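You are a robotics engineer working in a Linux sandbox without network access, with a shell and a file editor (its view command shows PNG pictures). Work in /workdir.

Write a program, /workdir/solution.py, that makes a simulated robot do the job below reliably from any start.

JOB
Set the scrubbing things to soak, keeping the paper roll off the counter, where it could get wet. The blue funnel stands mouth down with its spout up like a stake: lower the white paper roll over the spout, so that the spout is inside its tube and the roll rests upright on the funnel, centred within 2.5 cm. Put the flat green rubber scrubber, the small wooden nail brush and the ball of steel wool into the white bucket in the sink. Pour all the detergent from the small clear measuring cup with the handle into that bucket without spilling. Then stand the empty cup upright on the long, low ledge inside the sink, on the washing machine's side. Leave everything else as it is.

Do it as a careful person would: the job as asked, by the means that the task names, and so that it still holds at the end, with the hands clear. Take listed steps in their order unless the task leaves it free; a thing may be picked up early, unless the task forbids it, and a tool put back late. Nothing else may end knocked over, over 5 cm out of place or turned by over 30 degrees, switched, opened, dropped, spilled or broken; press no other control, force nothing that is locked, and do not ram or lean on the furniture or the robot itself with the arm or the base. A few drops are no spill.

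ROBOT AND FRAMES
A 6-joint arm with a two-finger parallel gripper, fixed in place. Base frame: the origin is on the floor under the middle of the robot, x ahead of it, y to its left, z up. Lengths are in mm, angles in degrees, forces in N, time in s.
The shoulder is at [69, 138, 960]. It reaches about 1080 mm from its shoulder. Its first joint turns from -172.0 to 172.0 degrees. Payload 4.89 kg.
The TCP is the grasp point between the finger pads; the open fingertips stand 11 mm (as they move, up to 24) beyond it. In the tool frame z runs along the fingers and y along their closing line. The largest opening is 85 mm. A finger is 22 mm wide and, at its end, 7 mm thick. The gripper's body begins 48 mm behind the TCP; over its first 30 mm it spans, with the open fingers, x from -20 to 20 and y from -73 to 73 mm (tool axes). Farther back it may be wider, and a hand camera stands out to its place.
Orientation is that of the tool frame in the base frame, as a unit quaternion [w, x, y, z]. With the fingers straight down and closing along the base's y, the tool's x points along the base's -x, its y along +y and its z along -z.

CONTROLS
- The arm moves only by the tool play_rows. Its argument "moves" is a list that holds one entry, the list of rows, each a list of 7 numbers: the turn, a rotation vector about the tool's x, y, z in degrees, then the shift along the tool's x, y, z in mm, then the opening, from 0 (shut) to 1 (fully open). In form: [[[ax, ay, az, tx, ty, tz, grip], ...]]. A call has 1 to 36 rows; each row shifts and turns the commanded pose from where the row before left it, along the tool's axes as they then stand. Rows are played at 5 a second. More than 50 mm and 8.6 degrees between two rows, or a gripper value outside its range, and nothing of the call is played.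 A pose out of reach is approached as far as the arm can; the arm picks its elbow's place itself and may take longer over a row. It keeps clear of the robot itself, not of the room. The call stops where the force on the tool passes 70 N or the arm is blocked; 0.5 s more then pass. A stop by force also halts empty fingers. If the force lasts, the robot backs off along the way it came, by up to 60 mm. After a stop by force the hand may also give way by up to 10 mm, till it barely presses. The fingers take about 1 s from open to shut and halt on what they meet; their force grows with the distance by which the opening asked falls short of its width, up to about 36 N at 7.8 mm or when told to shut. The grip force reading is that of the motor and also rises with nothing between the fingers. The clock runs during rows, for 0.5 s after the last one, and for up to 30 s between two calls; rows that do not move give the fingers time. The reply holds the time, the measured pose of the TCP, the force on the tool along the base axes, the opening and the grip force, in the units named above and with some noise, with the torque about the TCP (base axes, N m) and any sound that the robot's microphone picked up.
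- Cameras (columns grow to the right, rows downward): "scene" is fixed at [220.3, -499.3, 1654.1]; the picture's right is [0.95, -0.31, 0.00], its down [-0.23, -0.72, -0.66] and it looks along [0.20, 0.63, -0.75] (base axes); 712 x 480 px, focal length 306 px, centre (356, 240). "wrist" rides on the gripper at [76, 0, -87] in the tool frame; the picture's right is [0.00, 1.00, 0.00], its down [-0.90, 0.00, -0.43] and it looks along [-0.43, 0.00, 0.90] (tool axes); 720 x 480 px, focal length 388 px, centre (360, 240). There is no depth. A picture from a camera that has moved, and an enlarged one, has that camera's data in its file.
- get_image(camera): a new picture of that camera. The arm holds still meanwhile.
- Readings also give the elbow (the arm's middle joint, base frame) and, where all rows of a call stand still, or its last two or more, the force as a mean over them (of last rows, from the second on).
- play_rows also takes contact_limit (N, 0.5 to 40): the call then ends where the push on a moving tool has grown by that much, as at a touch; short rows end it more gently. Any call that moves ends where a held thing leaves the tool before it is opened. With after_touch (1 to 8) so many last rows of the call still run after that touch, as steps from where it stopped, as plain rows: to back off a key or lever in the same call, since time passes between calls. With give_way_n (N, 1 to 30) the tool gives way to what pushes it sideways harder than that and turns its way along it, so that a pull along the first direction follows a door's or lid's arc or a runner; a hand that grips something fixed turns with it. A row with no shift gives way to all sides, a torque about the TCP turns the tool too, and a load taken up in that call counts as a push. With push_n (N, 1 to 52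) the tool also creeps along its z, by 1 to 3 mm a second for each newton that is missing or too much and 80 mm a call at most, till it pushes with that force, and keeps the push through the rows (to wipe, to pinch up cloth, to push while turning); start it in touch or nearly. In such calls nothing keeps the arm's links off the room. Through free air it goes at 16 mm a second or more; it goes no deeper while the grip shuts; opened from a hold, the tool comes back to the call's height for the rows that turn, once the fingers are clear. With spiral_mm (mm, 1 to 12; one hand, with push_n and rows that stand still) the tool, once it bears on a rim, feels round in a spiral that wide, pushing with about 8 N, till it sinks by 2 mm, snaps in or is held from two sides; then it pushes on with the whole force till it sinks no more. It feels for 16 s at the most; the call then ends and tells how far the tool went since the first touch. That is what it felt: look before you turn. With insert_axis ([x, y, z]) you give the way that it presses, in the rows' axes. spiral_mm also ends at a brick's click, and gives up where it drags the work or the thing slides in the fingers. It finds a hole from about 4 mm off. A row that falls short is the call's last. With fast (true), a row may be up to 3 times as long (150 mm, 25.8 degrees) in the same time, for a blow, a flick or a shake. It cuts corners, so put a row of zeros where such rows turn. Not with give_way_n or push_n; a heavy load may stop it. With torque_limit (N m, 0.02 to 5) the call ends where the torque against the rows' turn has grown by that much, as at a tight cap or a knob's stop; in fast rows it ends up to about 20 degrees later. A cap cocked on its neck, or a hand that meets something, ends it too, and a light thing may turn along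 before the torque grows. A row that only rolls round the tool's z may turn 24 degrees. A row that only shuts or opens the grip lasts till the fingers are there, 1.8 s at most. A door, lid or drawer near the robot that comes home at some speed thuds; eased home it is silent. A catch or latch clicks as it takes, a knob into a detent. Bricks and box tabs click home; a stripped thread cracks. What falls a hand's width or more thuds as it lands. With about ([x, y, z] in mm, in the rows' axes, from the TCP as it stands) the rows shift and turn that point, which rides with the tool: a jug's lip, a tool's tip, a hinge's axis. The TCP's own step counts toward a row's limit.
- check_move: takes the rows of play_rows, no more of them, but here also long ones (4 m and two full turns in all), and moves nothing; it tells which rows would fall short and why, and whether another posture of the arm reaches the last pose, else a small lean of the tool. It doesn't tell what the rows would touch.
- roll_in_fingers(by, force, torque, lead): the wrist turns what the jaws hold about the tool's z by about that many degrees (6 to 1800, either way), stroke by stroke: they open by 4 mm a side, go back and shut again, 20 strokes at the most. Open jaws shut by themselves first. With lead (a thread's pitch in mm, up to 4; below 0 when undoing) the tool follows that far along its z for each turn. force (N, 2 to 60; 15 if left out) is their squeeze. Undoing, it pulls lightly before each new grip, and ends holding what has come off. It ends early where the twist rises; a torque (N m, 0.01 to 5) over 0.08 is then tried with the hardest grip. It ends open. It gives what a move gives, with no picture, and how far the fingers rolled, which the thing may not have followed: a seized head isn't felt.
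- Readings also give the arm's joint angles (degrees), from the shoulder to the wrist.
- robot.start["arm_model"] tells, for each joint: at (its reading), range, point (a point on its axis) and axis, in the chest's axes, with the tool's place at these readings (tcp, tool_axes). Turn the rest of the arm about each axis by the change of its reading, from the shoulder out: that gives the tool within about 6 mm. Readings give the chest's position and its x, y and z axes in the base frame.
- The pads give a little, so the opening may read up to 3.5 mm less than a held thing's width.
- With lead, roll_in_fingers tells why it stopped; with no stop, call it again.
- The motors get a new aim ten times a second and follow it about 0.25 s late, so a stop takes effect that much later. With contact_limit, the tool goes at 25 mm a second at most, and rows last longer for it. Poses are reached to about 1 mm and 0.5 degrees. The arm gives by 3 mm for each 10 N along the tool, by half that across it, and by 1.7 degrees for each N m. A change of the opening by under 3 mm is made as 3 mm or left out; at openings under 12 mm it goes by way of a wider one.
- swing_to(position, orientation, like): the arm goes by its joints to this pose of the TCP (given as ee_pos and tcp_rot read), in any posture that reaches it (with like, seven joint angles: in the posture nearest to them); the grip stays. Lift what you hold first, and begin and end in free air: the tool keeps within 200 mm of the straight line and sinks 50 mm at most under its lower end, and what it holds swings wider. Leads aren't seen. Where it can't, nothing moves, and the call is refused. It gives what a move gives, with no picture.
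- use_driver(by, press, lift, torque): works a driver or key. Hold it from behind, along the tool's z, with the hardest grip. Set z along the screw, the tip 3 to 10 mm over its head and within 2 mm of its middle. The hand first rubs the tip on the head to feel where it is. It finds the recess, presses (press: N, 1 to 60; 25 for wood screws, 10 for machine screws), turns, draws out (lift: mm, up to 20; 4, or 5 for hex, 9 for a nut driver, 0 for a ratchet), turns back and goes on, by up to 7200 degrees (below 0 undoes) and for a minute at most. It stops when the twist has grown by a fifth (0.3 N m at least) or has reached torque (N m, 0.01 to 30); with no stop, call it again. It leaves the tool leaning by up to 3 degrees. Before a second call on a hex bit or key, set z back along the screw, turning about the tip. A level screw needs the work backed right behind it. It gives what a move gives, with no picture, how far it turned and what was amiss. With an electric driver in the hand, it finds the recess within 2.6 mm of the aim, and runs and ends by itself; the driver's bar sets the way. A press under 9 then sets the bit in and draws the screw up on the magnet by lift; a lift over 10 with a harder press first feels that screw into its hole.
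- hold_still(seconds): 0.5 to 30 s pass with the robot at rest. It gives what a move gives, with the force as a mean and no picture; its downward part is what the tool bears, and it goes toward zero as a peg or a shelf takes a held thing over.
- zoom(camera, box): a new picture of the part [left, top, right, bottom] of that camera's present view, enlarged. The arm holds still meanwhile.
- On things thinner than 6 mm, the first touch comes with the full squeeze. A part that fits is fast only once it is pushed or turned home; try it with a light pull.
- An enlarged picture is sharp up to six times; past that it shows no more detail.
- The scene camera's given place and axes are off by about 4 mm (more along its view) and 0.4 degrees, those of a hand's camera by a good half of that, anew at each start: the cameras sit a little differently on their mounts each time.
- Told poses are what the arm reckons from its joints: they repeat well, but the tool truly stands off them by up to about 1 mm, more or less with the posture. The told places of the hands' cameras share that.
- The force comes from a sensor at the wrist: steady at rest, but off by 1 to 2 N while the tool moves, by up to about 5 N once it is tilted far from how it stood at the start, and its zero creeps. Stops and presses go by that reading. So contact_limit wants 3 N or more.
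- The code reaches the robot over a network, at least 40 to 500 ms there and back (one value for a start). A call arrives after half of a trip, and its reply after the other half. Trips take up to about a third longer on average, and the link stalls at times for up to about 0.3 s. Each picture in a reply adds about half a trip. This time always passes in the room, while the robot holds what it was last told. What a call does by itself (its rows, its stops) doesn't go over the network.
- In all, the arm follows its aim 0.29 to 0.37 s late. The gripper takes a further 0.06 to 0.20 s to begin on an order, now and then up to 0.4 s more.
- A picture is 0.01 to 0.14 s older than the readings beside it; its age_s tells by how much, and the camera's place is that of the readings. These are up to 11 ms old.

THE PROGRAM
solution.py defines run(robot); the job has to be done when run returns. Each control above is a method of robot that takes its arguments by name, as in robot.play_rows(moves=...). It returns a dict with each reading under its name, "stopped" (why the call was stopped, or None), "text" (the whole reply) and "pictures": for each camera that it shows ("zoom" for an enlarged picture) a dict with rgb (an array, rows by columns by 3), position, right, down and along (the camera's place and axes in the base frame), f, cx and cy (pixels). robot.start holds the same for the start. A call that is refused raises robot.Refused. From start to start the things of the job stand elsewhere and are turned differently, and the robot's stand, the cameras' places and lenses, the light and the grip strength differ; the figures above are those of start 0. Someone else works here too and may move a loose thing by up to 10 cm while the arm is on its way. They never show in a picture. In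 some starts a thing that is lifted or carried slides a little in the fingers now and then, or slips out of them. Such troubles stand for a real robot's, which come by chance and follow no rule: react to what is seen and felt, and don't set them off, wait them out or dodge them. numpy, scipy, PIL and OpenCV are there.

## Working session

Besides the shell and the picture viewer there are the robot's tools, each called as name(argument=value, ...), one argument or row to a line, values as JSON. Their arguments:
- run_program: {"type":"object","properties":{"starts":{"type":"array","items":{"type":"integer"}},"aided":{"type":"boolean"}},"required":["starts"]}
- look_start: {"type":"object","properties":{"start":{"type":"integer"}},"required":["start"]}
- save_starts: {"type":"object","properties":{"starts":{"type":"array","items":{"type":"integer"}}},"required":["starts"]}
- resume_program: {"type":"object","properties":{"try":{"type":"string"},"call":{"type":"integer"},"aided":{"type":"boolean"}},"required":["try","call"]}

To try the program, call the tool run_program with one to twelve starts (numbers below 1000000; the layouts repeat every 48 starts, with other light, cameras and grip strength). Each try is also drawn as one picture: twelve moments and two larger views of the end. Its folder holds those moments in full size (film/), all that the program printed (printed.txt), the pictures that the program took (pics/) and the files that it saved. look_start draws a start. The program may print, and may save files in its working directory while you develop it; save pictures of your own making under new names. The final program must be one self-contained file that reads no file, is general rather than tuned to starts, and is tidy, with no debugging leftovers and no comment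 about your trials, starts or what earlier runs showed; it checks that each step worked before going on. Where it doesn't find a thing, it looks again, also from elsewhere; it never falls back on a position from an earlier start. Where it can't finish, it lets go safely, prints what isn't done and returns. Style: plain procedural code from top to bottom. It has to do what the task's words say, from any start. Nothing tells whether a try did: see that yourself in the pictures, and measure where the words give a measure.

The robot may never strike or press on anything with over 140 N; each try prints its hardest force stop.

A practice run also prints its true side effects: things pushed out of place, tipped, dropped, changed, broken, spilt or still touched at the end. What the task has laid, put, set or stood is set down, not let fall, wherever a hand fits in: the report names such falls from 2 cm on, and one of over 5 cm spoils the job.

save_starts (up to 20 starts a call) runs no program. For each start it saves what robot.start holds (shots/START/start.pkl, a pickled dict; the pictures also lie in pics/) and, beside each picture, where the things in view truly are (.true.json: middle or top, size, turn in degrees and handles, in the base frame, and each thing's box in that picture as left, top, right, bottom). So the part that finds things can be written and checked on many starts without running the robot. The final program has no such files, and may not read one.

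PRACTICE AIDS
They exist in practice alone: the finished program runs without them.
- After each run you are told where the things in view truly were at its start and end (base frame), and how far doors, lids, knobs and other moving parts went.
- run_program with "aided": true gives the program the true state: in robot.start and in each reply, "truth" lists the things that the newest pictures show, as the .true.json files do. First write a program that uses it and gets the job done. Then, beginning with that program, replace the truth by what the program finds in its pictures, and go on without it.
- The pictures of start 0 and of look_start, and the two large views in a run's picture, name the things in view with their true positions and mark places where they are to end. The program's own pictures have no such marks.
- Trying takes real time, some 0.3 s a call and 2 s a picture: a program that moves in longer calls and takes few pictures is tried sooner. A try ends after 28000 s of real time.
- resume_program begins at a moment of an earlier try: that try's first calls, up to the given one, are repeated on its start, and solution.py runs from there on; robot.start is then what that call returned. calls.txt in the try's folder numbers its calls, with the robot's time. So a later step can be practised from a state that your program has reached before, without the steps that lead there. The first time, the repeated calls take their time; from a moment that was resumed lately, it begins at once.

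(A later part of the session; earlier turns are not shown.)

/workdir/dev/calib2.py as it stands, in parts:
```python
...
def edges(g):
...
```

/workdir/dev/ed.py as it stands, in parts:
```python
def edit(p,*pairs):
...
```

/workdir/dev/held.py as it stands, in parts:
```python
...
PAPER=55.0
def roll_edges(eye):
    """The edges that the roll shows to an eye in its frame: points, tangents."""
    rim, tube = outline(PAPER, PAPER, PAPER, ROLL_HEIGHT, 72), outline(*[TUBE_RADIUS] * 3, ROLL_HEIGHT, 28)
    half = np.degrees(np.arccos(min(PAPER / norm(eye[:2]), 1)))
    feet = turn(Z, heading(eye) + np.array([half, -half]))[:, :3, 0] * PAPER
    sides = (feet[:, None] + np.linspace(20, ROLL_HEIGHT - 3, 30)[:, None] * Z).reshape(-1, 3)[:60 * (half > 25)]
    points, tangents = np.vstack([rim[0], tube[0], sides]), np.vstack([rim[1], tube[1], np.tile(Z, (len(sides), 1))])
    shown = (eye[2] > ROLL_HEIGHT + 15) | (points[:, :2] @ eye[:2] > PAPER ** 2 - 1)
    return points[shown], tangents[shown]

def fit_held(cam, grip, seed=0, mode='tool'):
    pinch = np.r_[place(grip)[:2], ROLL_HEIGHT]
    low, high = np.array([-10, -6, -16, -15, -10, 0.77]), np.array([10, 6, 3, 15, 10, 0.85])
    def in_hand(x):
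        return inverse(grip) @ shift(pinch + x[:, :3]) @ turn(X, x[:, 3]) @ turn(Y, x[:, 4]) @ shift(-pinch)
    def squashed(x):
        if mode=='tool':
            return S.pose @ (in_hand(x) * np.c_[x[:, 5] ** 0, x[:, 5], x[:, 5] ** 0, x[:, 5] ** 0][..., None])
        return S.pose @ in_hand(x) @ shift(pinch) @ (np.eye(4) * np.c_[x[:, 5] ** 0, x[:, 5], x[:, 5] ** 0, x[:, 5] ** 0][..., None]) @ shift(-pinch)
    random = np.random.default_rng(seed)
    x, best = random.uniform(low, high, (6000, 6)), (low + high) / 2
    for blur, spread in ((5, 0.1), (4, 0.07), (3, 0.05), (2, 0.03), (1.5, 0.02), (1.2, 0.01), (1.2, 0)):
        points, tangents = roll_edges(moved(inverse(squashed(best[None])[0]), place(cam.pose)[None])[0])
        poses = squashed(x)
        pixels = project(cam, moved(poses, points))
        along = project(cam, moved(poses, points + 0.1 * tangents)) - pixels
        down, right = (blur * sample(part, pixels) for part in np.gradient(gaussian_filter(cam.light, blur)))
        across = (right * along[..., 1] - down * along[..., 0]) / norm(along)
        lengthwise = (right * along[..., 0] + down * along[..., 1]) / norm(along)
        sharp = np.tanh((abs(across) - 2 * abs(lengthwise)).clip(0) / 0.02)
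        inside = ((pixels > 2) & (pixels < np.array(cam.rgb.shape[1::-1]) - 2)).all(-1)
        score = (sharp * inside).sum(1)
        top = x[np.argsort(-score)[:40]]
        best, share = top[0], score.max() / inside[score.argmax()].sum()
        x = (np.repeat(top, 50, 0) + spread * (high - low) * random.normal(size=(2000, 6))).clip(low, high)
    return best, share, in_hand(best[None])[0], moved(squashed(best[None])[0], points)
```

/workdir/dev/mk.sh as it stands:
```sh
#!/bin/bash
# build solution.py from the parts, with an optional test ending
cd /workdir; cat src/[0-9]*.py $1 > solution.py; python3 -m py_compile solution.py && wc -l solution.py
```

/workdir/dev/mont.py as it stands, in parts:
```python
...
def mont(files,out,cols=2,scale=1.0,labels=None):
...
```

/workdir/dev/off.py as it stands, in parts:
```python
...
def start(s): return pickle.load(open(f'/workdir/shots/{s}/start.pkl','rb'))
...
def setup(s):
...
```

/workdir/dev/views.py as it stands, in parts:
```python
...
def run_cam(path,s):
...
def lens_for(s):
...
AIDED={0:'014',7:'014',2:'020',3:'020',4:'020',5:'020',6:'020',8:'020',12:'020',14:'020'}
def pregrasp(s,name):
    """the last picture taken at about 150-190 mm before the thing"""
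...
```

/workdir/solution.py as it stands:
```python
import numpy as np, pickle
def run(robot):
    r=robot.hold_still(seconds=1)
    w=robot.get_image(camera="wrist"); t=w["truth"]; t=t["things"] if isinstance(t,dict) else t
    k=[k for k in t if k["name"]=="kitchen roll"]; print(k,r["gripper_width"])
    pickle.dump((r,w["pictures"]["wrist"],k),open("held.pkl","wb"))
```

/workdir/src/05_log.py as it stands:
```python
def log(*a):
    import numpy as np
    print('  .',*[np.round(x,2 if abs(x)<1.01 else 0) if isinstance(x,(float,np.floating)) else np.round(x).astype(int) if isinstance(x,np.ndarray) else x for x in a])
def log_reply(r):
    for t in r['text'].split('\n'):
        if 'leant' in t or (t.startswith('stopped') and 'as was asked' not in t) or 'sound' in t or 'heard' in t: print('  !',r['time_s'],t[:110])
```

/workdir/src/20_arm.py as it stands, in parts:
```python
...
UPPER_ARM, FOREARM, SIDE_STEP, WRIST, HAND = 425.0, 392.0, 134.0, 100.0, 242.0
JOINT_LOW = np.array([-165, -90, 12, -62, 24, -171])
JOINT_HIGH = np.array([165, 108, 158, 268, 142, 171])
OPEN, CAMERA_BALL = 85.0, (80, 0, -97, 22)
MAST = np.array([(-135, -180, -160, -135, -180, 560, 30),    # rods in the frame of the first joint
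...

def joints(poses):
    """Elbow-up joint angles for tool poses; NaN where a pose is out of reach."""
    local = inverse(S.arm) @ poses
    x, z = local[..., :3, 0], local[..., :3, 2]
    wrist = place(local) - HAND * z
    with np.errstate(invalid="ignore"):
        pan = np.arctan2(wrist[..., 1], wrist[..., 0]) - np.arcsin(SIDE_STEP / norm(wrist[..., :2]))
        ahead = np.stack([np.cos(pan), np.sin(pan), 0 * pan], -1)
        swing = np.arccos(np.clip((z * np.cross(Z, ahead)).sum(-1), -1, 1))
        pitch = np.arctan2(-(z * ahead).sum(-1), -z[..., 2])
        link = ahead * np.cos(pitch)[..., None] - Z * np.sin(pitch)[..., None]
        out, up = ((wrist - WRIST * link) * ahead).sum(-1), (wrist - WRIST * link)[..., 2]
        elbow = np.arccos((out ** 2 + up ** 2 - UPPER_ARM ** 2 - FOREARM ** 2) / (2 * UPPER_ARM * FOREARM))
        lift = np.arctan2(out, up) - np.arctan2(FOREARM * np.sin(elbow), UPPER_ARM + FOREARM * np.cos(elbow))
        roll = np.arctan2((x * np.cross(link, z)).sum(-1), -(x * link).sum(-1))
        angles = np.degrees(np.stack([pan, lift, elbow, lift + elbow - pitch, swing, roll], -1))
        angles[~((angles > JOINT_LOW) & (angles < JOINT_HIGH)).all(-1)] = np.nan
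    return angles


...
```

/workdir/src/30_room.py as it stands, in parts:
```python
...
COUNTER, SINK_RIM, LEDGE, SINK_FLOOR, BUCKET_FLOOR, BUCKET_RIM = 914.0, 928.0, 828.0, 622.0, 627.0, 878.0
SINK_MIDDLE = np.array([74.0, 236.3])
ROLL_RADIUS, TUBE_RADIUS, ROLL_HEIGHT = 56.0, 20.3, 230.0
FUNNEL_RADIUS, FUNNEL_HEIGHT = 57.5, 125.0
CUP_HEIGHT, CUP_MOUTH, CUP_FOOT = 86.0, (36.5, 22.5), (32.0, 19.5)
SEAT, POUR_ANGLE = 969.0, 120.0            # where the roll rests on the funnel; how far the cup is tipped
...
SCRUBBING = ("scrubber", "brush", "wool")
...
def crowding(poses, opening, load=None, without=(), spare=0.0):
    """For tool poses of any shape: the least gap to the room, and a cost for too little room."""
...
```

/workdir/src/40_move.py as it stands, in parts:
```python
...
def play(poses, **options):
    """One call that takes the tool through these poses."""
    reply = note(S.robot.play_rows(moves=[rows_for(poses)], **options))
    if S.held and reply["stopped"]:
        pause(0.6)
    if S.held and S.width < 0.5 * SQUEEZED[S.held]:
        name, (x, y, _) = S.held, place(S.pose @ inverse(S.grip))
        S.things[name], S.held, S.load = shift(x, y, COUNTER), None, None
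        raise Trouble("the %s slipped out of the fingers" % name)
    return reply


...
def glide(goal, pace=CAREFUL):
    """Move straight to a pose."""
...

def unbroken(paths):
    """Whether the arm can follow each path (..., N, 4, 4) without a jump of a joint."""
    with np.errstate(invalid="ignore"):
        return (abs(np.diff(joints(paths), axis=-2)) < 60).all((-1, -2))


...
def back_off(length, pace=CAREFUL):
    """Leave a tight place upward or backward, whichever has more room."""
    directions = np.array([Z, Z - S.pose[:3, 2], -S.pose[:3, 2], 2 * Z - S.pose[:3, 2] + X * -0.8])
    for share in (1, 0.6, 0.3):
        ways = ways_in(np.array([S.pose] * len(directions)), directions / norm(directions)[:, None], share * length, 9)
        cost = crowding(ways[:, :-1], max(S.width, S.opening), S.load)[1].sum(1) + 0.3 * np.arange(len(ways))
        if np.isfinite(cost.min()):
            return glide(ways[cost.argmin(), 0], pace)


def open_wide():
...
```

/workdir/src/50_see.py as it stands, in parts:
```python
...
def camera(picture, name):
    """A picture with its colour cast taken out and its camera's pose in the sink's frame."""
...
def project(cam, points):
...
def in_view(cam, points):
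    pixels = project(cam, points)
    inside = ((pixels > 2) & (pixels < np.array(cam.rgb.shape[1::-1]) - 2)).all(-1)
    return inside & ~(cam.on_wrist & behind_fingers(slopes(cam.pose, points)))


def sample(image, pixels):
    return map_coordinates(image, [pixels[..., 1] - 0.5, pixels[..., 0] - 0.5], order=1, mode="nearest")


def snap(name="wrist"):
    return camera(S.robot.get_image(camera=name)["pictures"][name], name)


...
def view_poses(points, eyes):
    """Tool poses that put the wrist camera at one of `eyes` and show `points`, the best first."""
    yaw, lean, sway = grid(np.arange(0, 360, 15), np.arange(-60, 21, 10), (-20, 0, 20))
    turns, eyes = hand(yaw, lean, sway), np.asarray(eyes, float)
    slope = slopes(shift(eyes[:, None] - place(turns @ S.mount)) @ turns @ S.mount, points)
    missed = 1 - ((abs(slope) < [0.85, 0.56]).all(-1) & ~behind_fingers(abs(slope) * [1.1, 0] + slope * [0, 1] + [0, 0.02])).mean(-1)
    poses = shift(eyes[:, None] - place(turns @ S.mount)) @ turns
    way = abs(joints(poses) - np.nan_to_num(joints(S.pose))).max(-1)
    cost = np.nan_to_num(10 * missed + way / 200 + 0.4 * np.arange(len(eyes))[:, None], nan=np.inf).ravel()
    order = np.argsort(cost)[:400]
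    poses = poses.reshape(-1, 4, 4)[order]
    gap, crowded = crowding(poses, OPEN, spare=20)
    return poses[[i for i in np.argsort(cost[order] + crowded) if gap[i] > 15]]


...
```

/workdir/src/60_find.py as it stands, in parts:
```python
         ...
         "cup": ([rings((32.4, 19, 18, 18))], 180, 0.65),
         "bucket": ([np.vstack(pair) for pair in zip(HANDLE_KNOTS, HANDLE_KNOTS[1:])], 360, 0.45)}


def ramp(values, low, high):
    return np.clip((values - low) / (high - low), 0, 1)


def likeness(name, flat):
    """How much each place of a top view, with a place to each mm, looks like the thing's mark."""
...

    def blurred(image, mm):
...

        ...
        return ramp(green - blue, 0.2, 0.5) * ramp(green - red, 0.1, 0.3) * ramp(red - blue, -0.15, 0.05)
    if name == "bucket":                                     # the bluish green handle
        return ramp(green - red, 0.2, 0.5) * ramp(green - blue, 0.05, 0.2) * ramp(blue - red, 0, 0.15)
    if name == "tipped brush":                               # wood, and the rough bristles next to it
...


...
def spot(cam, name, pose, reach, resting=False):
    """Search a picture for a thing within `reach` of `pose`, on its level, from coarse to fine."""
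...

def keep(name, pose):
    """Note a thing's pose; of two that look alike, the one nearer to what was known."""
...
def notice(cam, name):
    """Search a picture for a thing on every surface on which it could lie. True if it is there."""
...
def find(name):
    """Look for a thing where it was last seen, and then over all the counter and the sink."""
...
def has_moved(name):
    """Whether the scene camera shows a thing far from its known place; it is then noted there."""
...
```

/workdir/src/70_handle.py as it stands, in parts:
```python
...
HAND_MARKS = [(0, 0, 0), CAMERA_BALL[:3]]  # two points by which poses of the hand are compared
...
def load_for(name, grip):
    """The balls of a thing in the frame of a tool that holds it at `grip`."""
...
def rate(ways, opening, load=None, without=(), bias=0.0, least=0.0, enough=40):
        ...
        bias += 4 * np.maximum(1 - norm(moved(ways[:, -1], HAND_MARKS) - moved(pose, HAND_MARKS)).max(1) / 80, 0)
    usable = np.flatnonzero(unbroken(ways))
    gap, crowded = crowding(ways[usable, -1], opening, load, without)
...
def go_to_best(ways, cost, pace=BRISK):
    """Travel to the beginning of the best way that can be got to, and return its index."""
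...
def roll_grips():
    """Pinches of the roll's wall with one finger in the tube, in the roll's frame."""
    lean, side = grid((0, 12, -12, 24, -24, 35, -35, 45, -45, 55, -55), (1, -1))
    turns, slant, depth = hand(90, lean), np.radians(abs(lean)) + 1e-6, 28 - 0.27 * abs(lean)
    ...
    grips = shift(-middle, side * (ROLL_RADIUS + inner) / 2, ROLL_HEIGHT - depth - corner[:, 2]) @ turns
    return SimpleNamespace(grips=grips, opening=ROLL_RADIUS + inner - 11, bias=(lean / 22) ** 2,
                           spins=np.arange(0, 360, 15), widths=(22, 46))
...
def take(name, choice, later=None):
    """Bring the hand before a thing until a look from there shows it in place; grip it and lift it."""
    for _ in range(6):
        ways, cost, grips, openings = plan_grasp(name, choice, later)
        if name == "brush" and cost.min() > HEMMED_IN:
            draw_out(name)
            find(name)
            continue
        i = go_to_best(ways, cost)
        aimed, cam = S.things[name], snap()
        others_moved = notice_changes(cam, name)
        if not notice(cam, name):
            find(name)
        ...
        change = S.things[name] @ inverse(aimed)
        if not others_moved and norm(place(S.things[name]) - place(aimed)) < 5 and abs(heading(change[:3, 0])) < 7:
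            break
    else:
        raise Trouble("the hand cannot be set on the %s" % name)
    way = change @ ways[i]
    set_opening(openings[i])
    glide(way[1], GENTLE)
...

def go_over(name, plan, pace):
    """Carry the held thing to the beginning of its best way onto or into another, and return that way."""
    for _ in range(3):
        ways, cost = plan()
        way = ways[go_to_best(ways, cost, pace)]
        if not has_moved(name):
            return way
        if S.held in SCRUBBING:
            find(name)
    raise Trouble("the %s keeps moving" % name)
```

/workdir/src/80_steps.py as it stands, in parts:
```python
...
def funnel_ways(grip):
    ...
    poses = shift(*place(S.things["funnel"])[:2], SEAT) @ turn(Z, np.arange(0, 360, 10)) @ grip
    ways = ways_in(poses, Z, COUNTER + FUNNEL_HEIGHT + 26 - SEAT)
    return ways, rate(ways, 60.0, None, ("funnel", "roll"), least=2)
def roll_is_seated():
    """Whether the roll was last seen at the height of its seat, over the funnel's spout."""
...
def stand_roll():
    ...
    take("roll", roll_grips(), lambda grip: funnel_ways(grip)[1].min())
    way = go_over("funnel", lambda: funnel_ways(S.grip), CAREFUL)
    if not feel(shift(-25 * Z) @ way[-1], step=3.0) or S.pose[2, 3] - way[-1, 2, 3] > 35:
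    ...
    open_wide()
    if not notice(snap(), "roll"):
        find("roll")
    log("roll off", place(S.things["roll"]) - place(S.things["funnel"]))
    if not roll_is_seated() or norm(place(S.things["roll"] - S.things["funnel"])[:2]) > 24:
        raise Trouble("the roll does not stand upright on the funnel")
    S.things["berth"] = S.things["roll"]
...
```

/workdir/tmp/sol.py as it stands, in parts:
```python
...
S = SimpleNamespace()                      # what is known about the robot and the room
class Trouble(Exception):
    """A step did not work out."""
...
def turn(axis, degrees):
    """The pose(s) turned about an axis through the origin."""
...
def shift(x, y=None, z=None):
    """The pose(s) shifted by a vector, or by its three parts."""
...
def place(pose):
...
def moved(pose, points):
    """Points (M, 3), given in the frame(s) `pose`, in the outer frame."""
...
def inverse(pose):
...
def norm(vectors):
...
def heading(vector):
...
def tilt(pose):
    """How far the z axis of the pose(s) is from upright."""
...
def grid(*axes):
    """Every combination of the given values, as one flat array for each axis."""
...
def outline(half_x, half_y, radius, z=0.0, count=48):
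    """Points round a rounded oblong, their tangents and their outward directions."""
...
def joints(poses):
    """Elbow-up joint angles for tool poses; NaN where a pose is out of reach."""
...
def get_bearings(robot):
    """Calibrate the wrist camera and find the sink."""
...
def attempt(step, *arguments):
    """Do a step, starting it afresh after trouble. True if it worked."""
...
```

```bash
cd /workdir; tail -32 runs/031_start9/calls.txt | awk '{printf "%s:%s@%s ",$1,substr($4,1,1),$2}'; ls runs/031_start9 runs/031_start9/film; cd dev; python3 - <<'E'
from off import *
import glob
setup(9); print({k:(place(v).round(),heading(v[:3,0]).round()) for k,v in S.things.items()}, place(S.arm))
fs=sorted(glob.glob('/workdir/runs/031_start9/pics/*.png'))[-3:]+sorted(glob.glob('/workdir/runs/031_start9/film/*'))[-3:]
print(fs)
mont([cv2.resize(cv2.imread(f),(720,480)) for f in fs],'/workdir/tmp/m.png',3,.65)
E
```

```text
133:g@341.7 134:c@344.1 135:p@347.9 136:g@348.1 137:p@350.9 138:p@352.8 139:p@356.5 140:p@358.3 141:p@361.0 142:c@362.4 143:p@365.5 144:g@365.6 145:p@370.5 146:p@377.4 147:h@378.6 148:p@380.5 149:p@384.6 150:p@385.6 151:c@385.8 152:p@389.1 153:g@389.3 154:c@391.0 155:p@393.9 156:g@394.0 157:c@398.3 158:p@405.4 159:p@412.5 160:g@412.6 161:p@415.3 162:p@417.1 163:p@420.8 164:p@423.2 runs/031_start9:
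calls.txt
film
film.png
pics
printed.txt
solution.py

runs/031_start9/film:
00_0s.png
01_29s.png
02_47s.png
03_75s.png
04_103s.png
05_130s.png
06_157s.png
07_195s.png
08_247s.png
09_302s.png
10_348s.png
11_423s.png
{'roll': (array([-185., -141.,  914.]), np.float64(-5.0)), 'funnel': (array([  35., -170.,  914.]), np.float64(1.0)), 'scrubber': (array([278., 494., 928.]), np.float64(156.0)), 'bucket': (array([ 33., 288.,   0.]), np.float64(-84.0)), 'brush': (array([-197.,  640.,  914.]), np.float64(91.0)), 'wool': (array([-111.,  627.,  914.]), np.float64(-13.0)), 'cup': (array([216., 599., 914.]), np.float64(-43.0))} [-657.6  350.7  960. ]
['/workdir/runs/031_start9/pics/186_wrist.png', '/workdir/runs/031_start9/pics/189_wrist.png', '/workdir/runs/031_start9/pics/194_wrist.png', '/workdir/runs/031_start9/film/09_302s.png', '/workdir/runs/031_start9/film/10_348s.png', '/workdir/runs/031_start9/film/11_423s.png']
```

View /workdir/tmp/m.png

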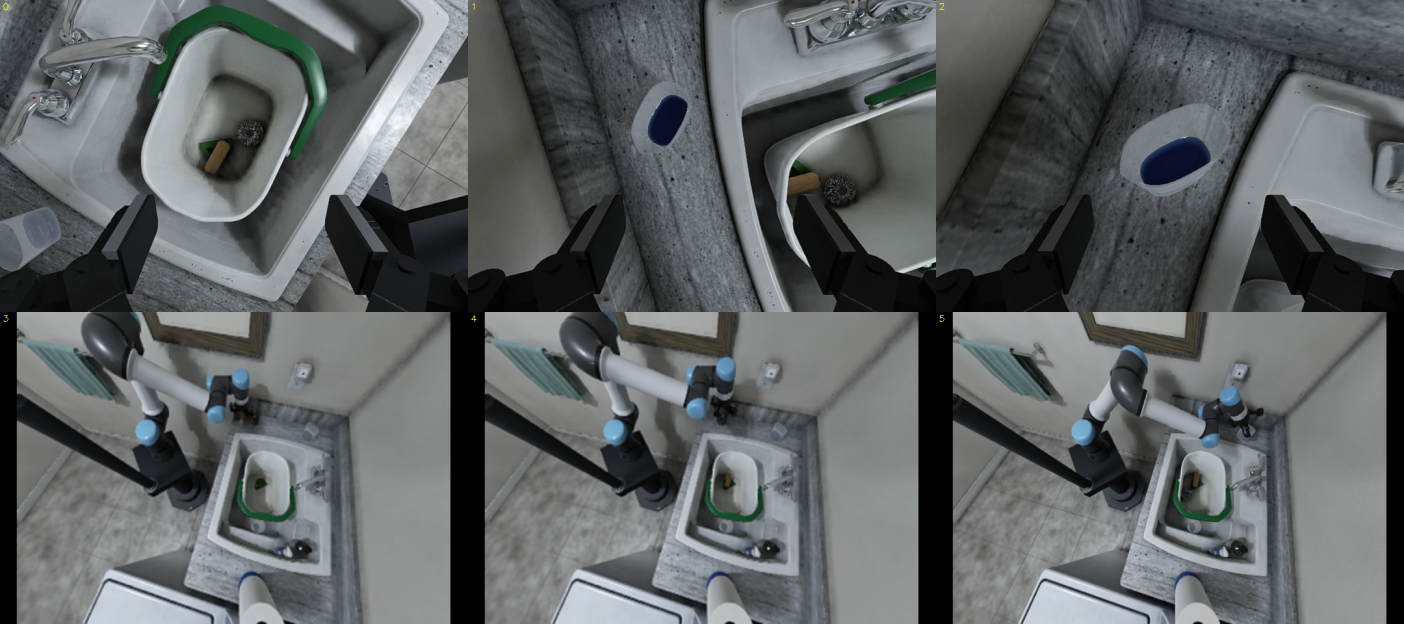

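```bash
cd /workdir/dev; python3 - <<'E'
from off import *
from views import *
st=start(9); print(st['arm_model']['range'])
lens_for(9)
cam=run_cam('/workdir/runs/031_start9/pics/194_wrist.png',9)
pose=cam.pose@inverse(S.mount)
import sol
sol.JOINT_LOW=sol.JOINT_LOW-20; sol.JOINT_HIGH=sol.JOINT_HIGH+20
for d in (0,35,60,70,73): print(d,joints(pose@shift(0,0,d)), joints(shift(30*Z)@pose@shift(0,0,d)))
E
```

```text
[[-170.0, 170.0], [-95.0, 112.0], [0.0, 0.0], [2.0, 164.0], [-66.0, 273.0], [-170.0, 170.0], [-175.0, 175.0]]
0 [-40.7  35.2  76.5 151.   81.1 169.7] [-40.7  33.8  74.2 147.2  81.1 169.7]
35 [-40.3  39.6  73.2 152.1  81.4 170.1] [-40.3  38.1  71.2 148.6  81.4 170.1]
60 [-40.   42.8  70.6 152.7  81.6 170.3] [-40.   41.3  68.7 149.3  81.6 170.3]
70 [-39.9  44.1  69.5 152.9  81.7 170.4] [-39.9  42.5  67.6 149.5  81.7 170.4]
73 [-39.9  44.5  69.1 153.   81.7 170.4] [-39.9  42.9  67.3 149.5  81.7 170.4]
```

```bash
cd /workdir/dev; cat > /tmp/e1.py <<'E'
import sys; sys.path.insert(0,'/workdir/dev')
from ed import edit
edit('20_arm.py',
("""JOINT_LOW = np.array([-165, -90, 12, -62, 24, -171])
JOINT_HIGH = np.array([165, 108, 158, 268, 142, 171])
""","""JOINT_LOW = np.array([-169, -94, 6, -65, 19, -174.5])
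JOINT_HIGH = np.array([169, 111, 163, 272, 147, 174.5])
LEEWAY = 6.0                               # kept from these limits wherever the hand has work to do
"""),
('''def joints(poses):
    """Elbow-up''','''def joints(poses, leeway=0.0):
    """Elbow-up'''),
("((angles > JOINT_LOW) & (angles < JOINT_HIGH))","((angles > JOINT_LOW + leeway) & (angles < JOINT_HIGH - leeway))"))
edit('40_move.py',
('''def unbroken(paths):''','''def unbroken(paths, leeway=0.0):'''),
("np.diff(joints(paths), axis=-2)","np.diff(joints(paths, leeway), axis=-2)"),
("""            return glide(ways[cost.argmin(), 0], pace)
""","""            return glide(ways[cost.argmin(), 0], pace)
    glide(shift(0.3 * length * directions[1] / norm(directions[1])) @ S.pose, pace)
"""),
("""        name, (x, y, _) = S.held, place(S.pose @ inverse(S.grip))
        S.things[name], S.held, S.load = shift(x, y, COUNTER), None, None
""","""        name, (x, y, _) = S.held, place(S.pose @ inverse(S.grip))
        on_spout = name == "roll" and norm(place(S.things["funnel"])[:2] - [x, y]) < 40
        S.things[name], S.held, S.load = shift(x, y, SEAT if on_spout else COUNTER), None, None
"""))
edit('50_see.py',
("way = abs(joints(poses) - np.nan_to_num","way = abs(joints(poses, LEEWAY) - np.nan_to_num"),
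("""    gap, crowded = crowding(poses, OPEN, spare=20)
    return poses[[i for i in np.argsort(cost[order] + crowded) if gap[i] > 15]]""",
"""    gap, crowded = crowding(poses, OPEN, spare=20)
    return poses[[i for i in np.argsort(cost[order] + crowded) if gap[i] > 15]]"""),
('''def sample(image, pixels):''','''def in_frame(cam, pixels):
    return ((pixels > 2) & (pixels < np.array(cam.rgb.shape[1::-1]) - 2)).all(-1)


def sample(image, pixels):'''),
("""    pixels = project(cam, points)
    inside = ((pixels > 2) & (pixels < np.array(cam.rgb.shape[1::-1]) - 2)).all(-1)
    return inside & ~(""","""    return in_frame(cam, project(cam, points)) & ~("""))
edit('60_find.py',
('''def keep(name, pose):''','''def roll_edges(eye):
    """The edges that the roll shows to an eye in its own frame: points and their tangents."""
    paper = ROLL_RADIUS - 1
    rim, tube = outline(paper, paper, paper, ROLL_HEIGHT, 72), outline(*[TUBE_RADIUS] * 3, ROLL_HEIGHT, 28)
    half = np.degrees(np.arccos(min(paper / norm(eye[:2]), 1)))
    feet = paper * turn(Z, heading(eye) + np.array([half, -half]))[:, :3, 0]
    sides = (feet[:, None] + np.linspace(20, ROLL_HEIGHT - 3, 30)[:, None] * Z).reshape(-1, 3)[:60 * (half > 25)]
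    points, tangents = np.vstack([rim[0], tube[0], sides]), np.vstack([rim[1], tube[1], np.tile(Z, (len(sides), 1))])
    shown = (eye[2] > ROLL_HEIGHT + 15) | (points[:, :2] @ eye[:2] > paper ** 2 - 1)
    return points[shown], tangents[shown]


def trace_roll(cam, pose, ranges, squash=1.0):
    """The pose within `ranges` (three shifts, two tilts about the top) of `pose` at which the roll's
    outline best fits a wrist picture, and the share of it that lies on edges. A roll in the
    fingers is squashed along their closing line."""
    def varied(x):
        return pose @ shift(x[:, :3] + ROLL_HEIGHT * Z) @ turn(X, x[:, 3]) @ turn(Y, x[:, 4]) @ shift(-ROLL_HEIGHT * Z)

    squeeze, ranges = S.pose @ np.diag([1, squash, 1, 1]) @ inverse(S.pose), np.array(ranges)
    random = np.random.default_rng(0)
    best, x = np.zeros((1, 5)), random.uniform(-ranges, ranges, (8000, 5))
    for blur, spread in ((5, 0.2), (4, 0.14), (3, 0.1), (2, 0.06), (1.5, 0.04), (1.2, 0.02), (1.2, 0)):
        points, tangents = roll_edges(place(inverse(squeeze @ varied(best)[0]) @ cam.pose))
        poses = squeeze @ varied(x)
        pixels = project(cam, moved(poses, points))
        u, v = np.moveaxis(project(cam, moved(poses, points + 0.1 * tangents)) - pixels, -1, 0)
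        down, right = (blur * sample(part, pixels) for part in np.gradient(gaussian_filter(cam.light, blur)))
        step = (abs(right * v - down * u) - 2 * abs(right * u + down * v)) / np.hypot(u, v)
        score = (np.tanh(step.clip(0) / 0.02) * in_frame(cam, pixels)).sum(1)
        best = x[np.argsort(-score)[:40]]
        x = (np.repeat(best, 50, 0) + spread * ranges * random.normal(size=(2000, 5))).clip(-ranges, ranges)
    return varied(best)[0], score.max() / max(in_frame(cam, pixels[score.argmax()]).sum(), 0.6 * len(points))


def keep(name, pose):'''),
('''    if name == "bucket":
        found = [spot(cam, name, shift(*SINK_MIDDLE, 0), 200)]''','''    if name == "roll" and name in S.things:
        pose, share = trace_roll(cam, S.things[name], (14, 14, 4, 8, 8))
        log("trace", share, place(pose) - place(S.things[name]), tilt(pose))
        if share > TRACED:
            keep(name, shift(moved(pose, [ROLL_HEIGHT * Z])[0] - ROLL_HEIGHT * Z))
            return True
    if name == "bucket":
        found = [spot(cam, name, shift(*SINK_MIDDLE, 0), 200)]'''),
('''def ramp(values''','''TRACED = 0.55                              # the share of the roll's outline from which it counts as found


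def ramp(values'''),
('''360, 0.45)}


TRACED''','''360, 0.45)}
TRACED'''))
edit('70_handle.py',
("np.flatnonzero(unbroken(ways))","np.flatnonzero(unbroken(ways, LEEWAY))"),
("""        if not others_moved and norm(place(S.things[name]) - place(aimed)) < 5 and abs(heading(change[:3, 0])) < 7:
            break
    else:
        raise Trouble("the hand cannot be set on the %s" % name)
    way = change @ ways[i]
""","""        way, in_place = change @ ways[i], norm(place(S.things[name]) - place(aimed)) < 5 and abs(heading(change[:3, 0])) < 7
        if in_place and not others_moved and unbroken(way, LEEWAY / 2):
            break
    else:
        raise Trouble("the hand cannot be set on the %s" % name)
"""),
("grid((0, 12, -12, 24, -24, 35, -35, 45, -45, 55, -55), (1, -1))","grid((0, 12, 24, 35, 45, 55, -12, -24, -35, -45), (1, -1))"),
("bias=(lean / 22) ** 2,","bias=(lean / 22) ** 2 + 4 * (lean < 0),"),
('''def go_over(name, plan, pace):''','''def roll_has_slid():
    """See how the roll hangs in the fingers. True if that differs from what was known."""
    expected = S.pose @ inverse(S.grip)
    pose, share = trace_roll(snap(), expected @ shift(-7 * Z), (12, 9, 15, 15, 10), ROLL_SQUASH)
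    log("held", share, moved(inverse(expected) @ pose, [0 * Z, ROLL_HEIGHT * Z]).ravel() - [0, 0, 0, 0, 0, 230], tilt(pose))
    log_truth("roll", expected, pose)
    if share < TRACED or norm(moved(pose - expected, [0 * Z, ROLL_HEIGHT * Z])).max() < 6:
        return False
    S.grip = inverse(pose) @ S.pose
    S.load = load_for("roll", S.grip)
    return True


def go_over(name, plan, pace):'''),
("""    for _ in range(3):
        ways, cost = plan()
        way = ways[go_to_best(ways, cost, pace)]
        if not has_moved(name):
            return way
        if S.held in SCRUBBING:
            find(name)
    raise Trouble("the %s keeps moving" % name)""","""    for _ in range(6):
        ways, cost = plan()
        detour = norm(moved(ways[:, 0] - S.pose, HAND_MARKS)).max(1)
        way = ways[go_to_best(ways, cost + np.minimum(detour / 100, 0.7), pace)]
        if has_moved(name):
            if S.held in SCRUBBING:
                find(name)
        elif not (S.held == "roll" and roll_has_slid()):
            return way
    raise Trouble("the %s cannot be brought over the %s" % (S.held, name))"""))
edit('30_room.py',
("FUNNEL_RADIUS, FUNNEL_HEIGHT = 57.5, 125.0\n","ROLL_SQUASH, FUNNEL_HEIGHT = 0.82, 125.0   # the roll in the fingers shows this share of its width\n"))
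edit('80_steps.py',
("FUNNEL_HEIGHT + 26 - SEAT","FUNNEL_HEIGHT + 28 - SEAT"),
("""    way = go_over("funnel",""","""    roll_has_slid()
    way = go_over("funnel","""),
("""    if not notice(snap(), "roll"):
        find("roll")
    log("roll off", place(S.things["roll"]) - place(S.things["funnel"]))
    if not roll_is_seated() or norm(place(S.things["roll"] - S.things["funnel"])[:2]) > 24:
        raise""","""    S.things["roll"] = shift(place(S.things["roll"]))
    pose, share = trace_roll(snap(), S.things["roll"], (25, 25, 8, 12, 12))
    log("roll off", share, moved(pose, [115 * Z])[0] - place(S.things["funnel"]), tilt(pose))
    log_truth("roll", S.things["roll"], pose)
    if share > TRACED:
        S.things["roll"] = shift(moved(pose, [ROLL_HEIGHT * Z])[0] - ROLL_HEIGHT * Z)
    else:
        find("roll")
    if not roll_is_seated() or norm(place(S.things["roll"] - S.things["funnel"])[:2]) > 30:
        raise"""))
edit('50_see.py',("""    return camera(S.robot.get_image(camera=name)["pictures"][name], name)""","""    return camera(log_image(S.robot.get_image(camera=name))["pictures"][name], name)"""))
E
python3 /tmp/e1.py; cat >> ../src/05_log.py <<'E'
def log_image(r):
    S.last=r; return r
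def log_truth(name,*poses):
    import pickle
    t=S.last.get('truth'); t=t['things'] if isinstance(t,dict) else t
    for k in t or []:
        if k['name']=='kitchen roll':
            c=moved(inverse(S.sink),[k['centre']])[0]
            log('   true tilt',k['tilt'],'errs',*[S.pose[:3,:3].T@(moved(p,[115*Z])[0]-c)*0+inverse(poses[0])[:3,:3]@(moved(p,[115*Z])[0]-c) for p in poses],'lean',round(180-tilt(S.pose)))
            S.n=getattr(S,'n',0)+1; pickle.dump((S.last['pictures']['wrist'],k,S.sink,S.lens,S.pose,S.held,poses),open('roll%d.pkl'%S.n,'wb'))
E
cat > t28.py <<'E'
from views import *
sol.log=lambda *a:None
for s in AIDED:
    f=pregrasp(s,'roll')[0]; cam=run_cam(f,s); S.pose=cam.pose@inverse(S.mount); T=S.things['roll']
    out=[]
    for d in ((8,-6),(35,0),(0,45),(-70,20),(0,-100)):
        P,share=trace_roll(cam,shift(*d,0)@T,(14,14,4,8,8)); out.append((round(share,2),(moved(P,[230*Z])[0]-moved(T,[230*Z])[0]).round(1),tilt(P).round(1)))
    print(s,*out[0],'neg',[o[0] for o in out[1:]])
lens_for(15)
for n in ('025','066','069','073','077'):
    cam=run_cam(f'/workdir/runs/031_start15/pics/{n}_wrist.png',15); S.pose=cam.pose@inverse(S.mount); T=S.things['roll']
    P,share=trace_roll(cam,T,(14,14,4,8,8)); print(n,round(share,2),(moved(P,[230*Z])[0]-moved(T,[230*Z])[0]).round(1),tilt(P).round(1))
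E
OMP_NUM_THREADS=1 python3 t28.py
```

```text
0 0.86 [ 0.3 -1.1 -1.2] 0.5 neg [np.float64(0.31), np.float64(0.17), np.float64(0.36), np.float64(0.28)]
7 0.84 [-0.6 -0.6 -0.3] 0.9 neg [np.float64(0.3), np.float64(0.19), np.float64(0.23), np.float64(0.48)]
2 0.87 [-1.4 -0.2 -2. ] 0.9 neg [np.float64(0.38), np.float64(0.26), np.float64(0.35), np.float64(0.49)]
3 0.88 [ 0.6 -1.7 -1.2] 0.4 neg [np.float64(0.35), np.float64(0.27), np.float64(0.29), np.float64(0.27)]
4 0.89 [-1.4  0.4 -1. ] 0.3 neg [np.float64(0.31), np.float64(0.27), np.float64(0.36), np.float64(0.24)]
5 0.67 [ 1.1  0.  -3.7] 8.7 neg [np.float64(0.32), np.float64(0.26), np.float64(0.25), np.float64(0.2)]
6 0.82 [ 1.3 -1.5 -1. ] 0.4 neg [np.float64(0.28), np.float64(0.32), np.float64(0.21), np.float64(0.22)]
8 0.88 [-0.1 -0.8 -0.6] 0.2 neg [np.float64(0.34), np.float64(0.28), np.float64(0.16), np.float64(0.25)]
12 0.92 [ 1.2  1.9 -0.6] 0.2 neg [np.float64(0.35), np.float64(0.31), np.float64(0.23), np.float64(0.33)]
14 0.92 [-1.   1.1 -0.5] 0.4 neg [np.float64(0.31), np.float64(0.29), np.float64(0.3), np.float64(0.29)]
025 0.96 [-0.9 -0.6 -0.5] 0.4
066 0.5 [ 12.5 -15.4   0.4] 5.3
069 0.34 [-11.4  -7.3   3.7] 1.7
073 0.47 [ 12.5 -15.4   1. ] 5.3
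077 0.31 [-13.6  -7.1   4. ] 2.0
```

```bash
cd /workdir; sed -i 's/^TRACED = 0.55 /TRACED = 0.6  /' src/60_find.py; cat > dev/x_roll.py <<'E'


def run(robot):
    get_bearings(robot)
    attempt(survey)
    print(attempt(stand_roll))
E
dev/mk.sh dev/x_roll.py; cd dev; OMP_NUM_THREADS=1 python3 dry.py 0 9 15
```

```text
1425 solution.pyTraceback (most recent call last):
  File "/workdir/dev/dry.py", line 52, in <module>
    if not attempt(*st): print('FAILED',st[0].__name__,*st[1:],place(start_things[st[1] if st[1:] else 'roll' if st[0] is stand_roll else 'cup']))
           ~~~~~~~^^^^^
  File "/workdir/tmp/sol.py", line 1390, in attempt
    step(*arguments)
    ~~~~^^^^^^^^^^^^
  File "/workdir/tmp/sol.py", line 1227, in stand_roll
    roll_has_slid()
    ~~~~~~~~~~~~~^^
  File "/workdir/tmp/sol.py", line 1186, in roll_has_slid
    log_truth("roll", expected, pose)
    ~~~~~~~~~^^^^^^^^^^^^^^^^^^^^^^^^
  File "/workdir/tmp/sol.py", line 11, in log_truth
    t=S.last.get('truth'); t=t['things'] if isinstance(t,dict) else t
      ^^^^^^
AttributeError: 'types.SimpleNamespace' object has no attribute 'last'
```

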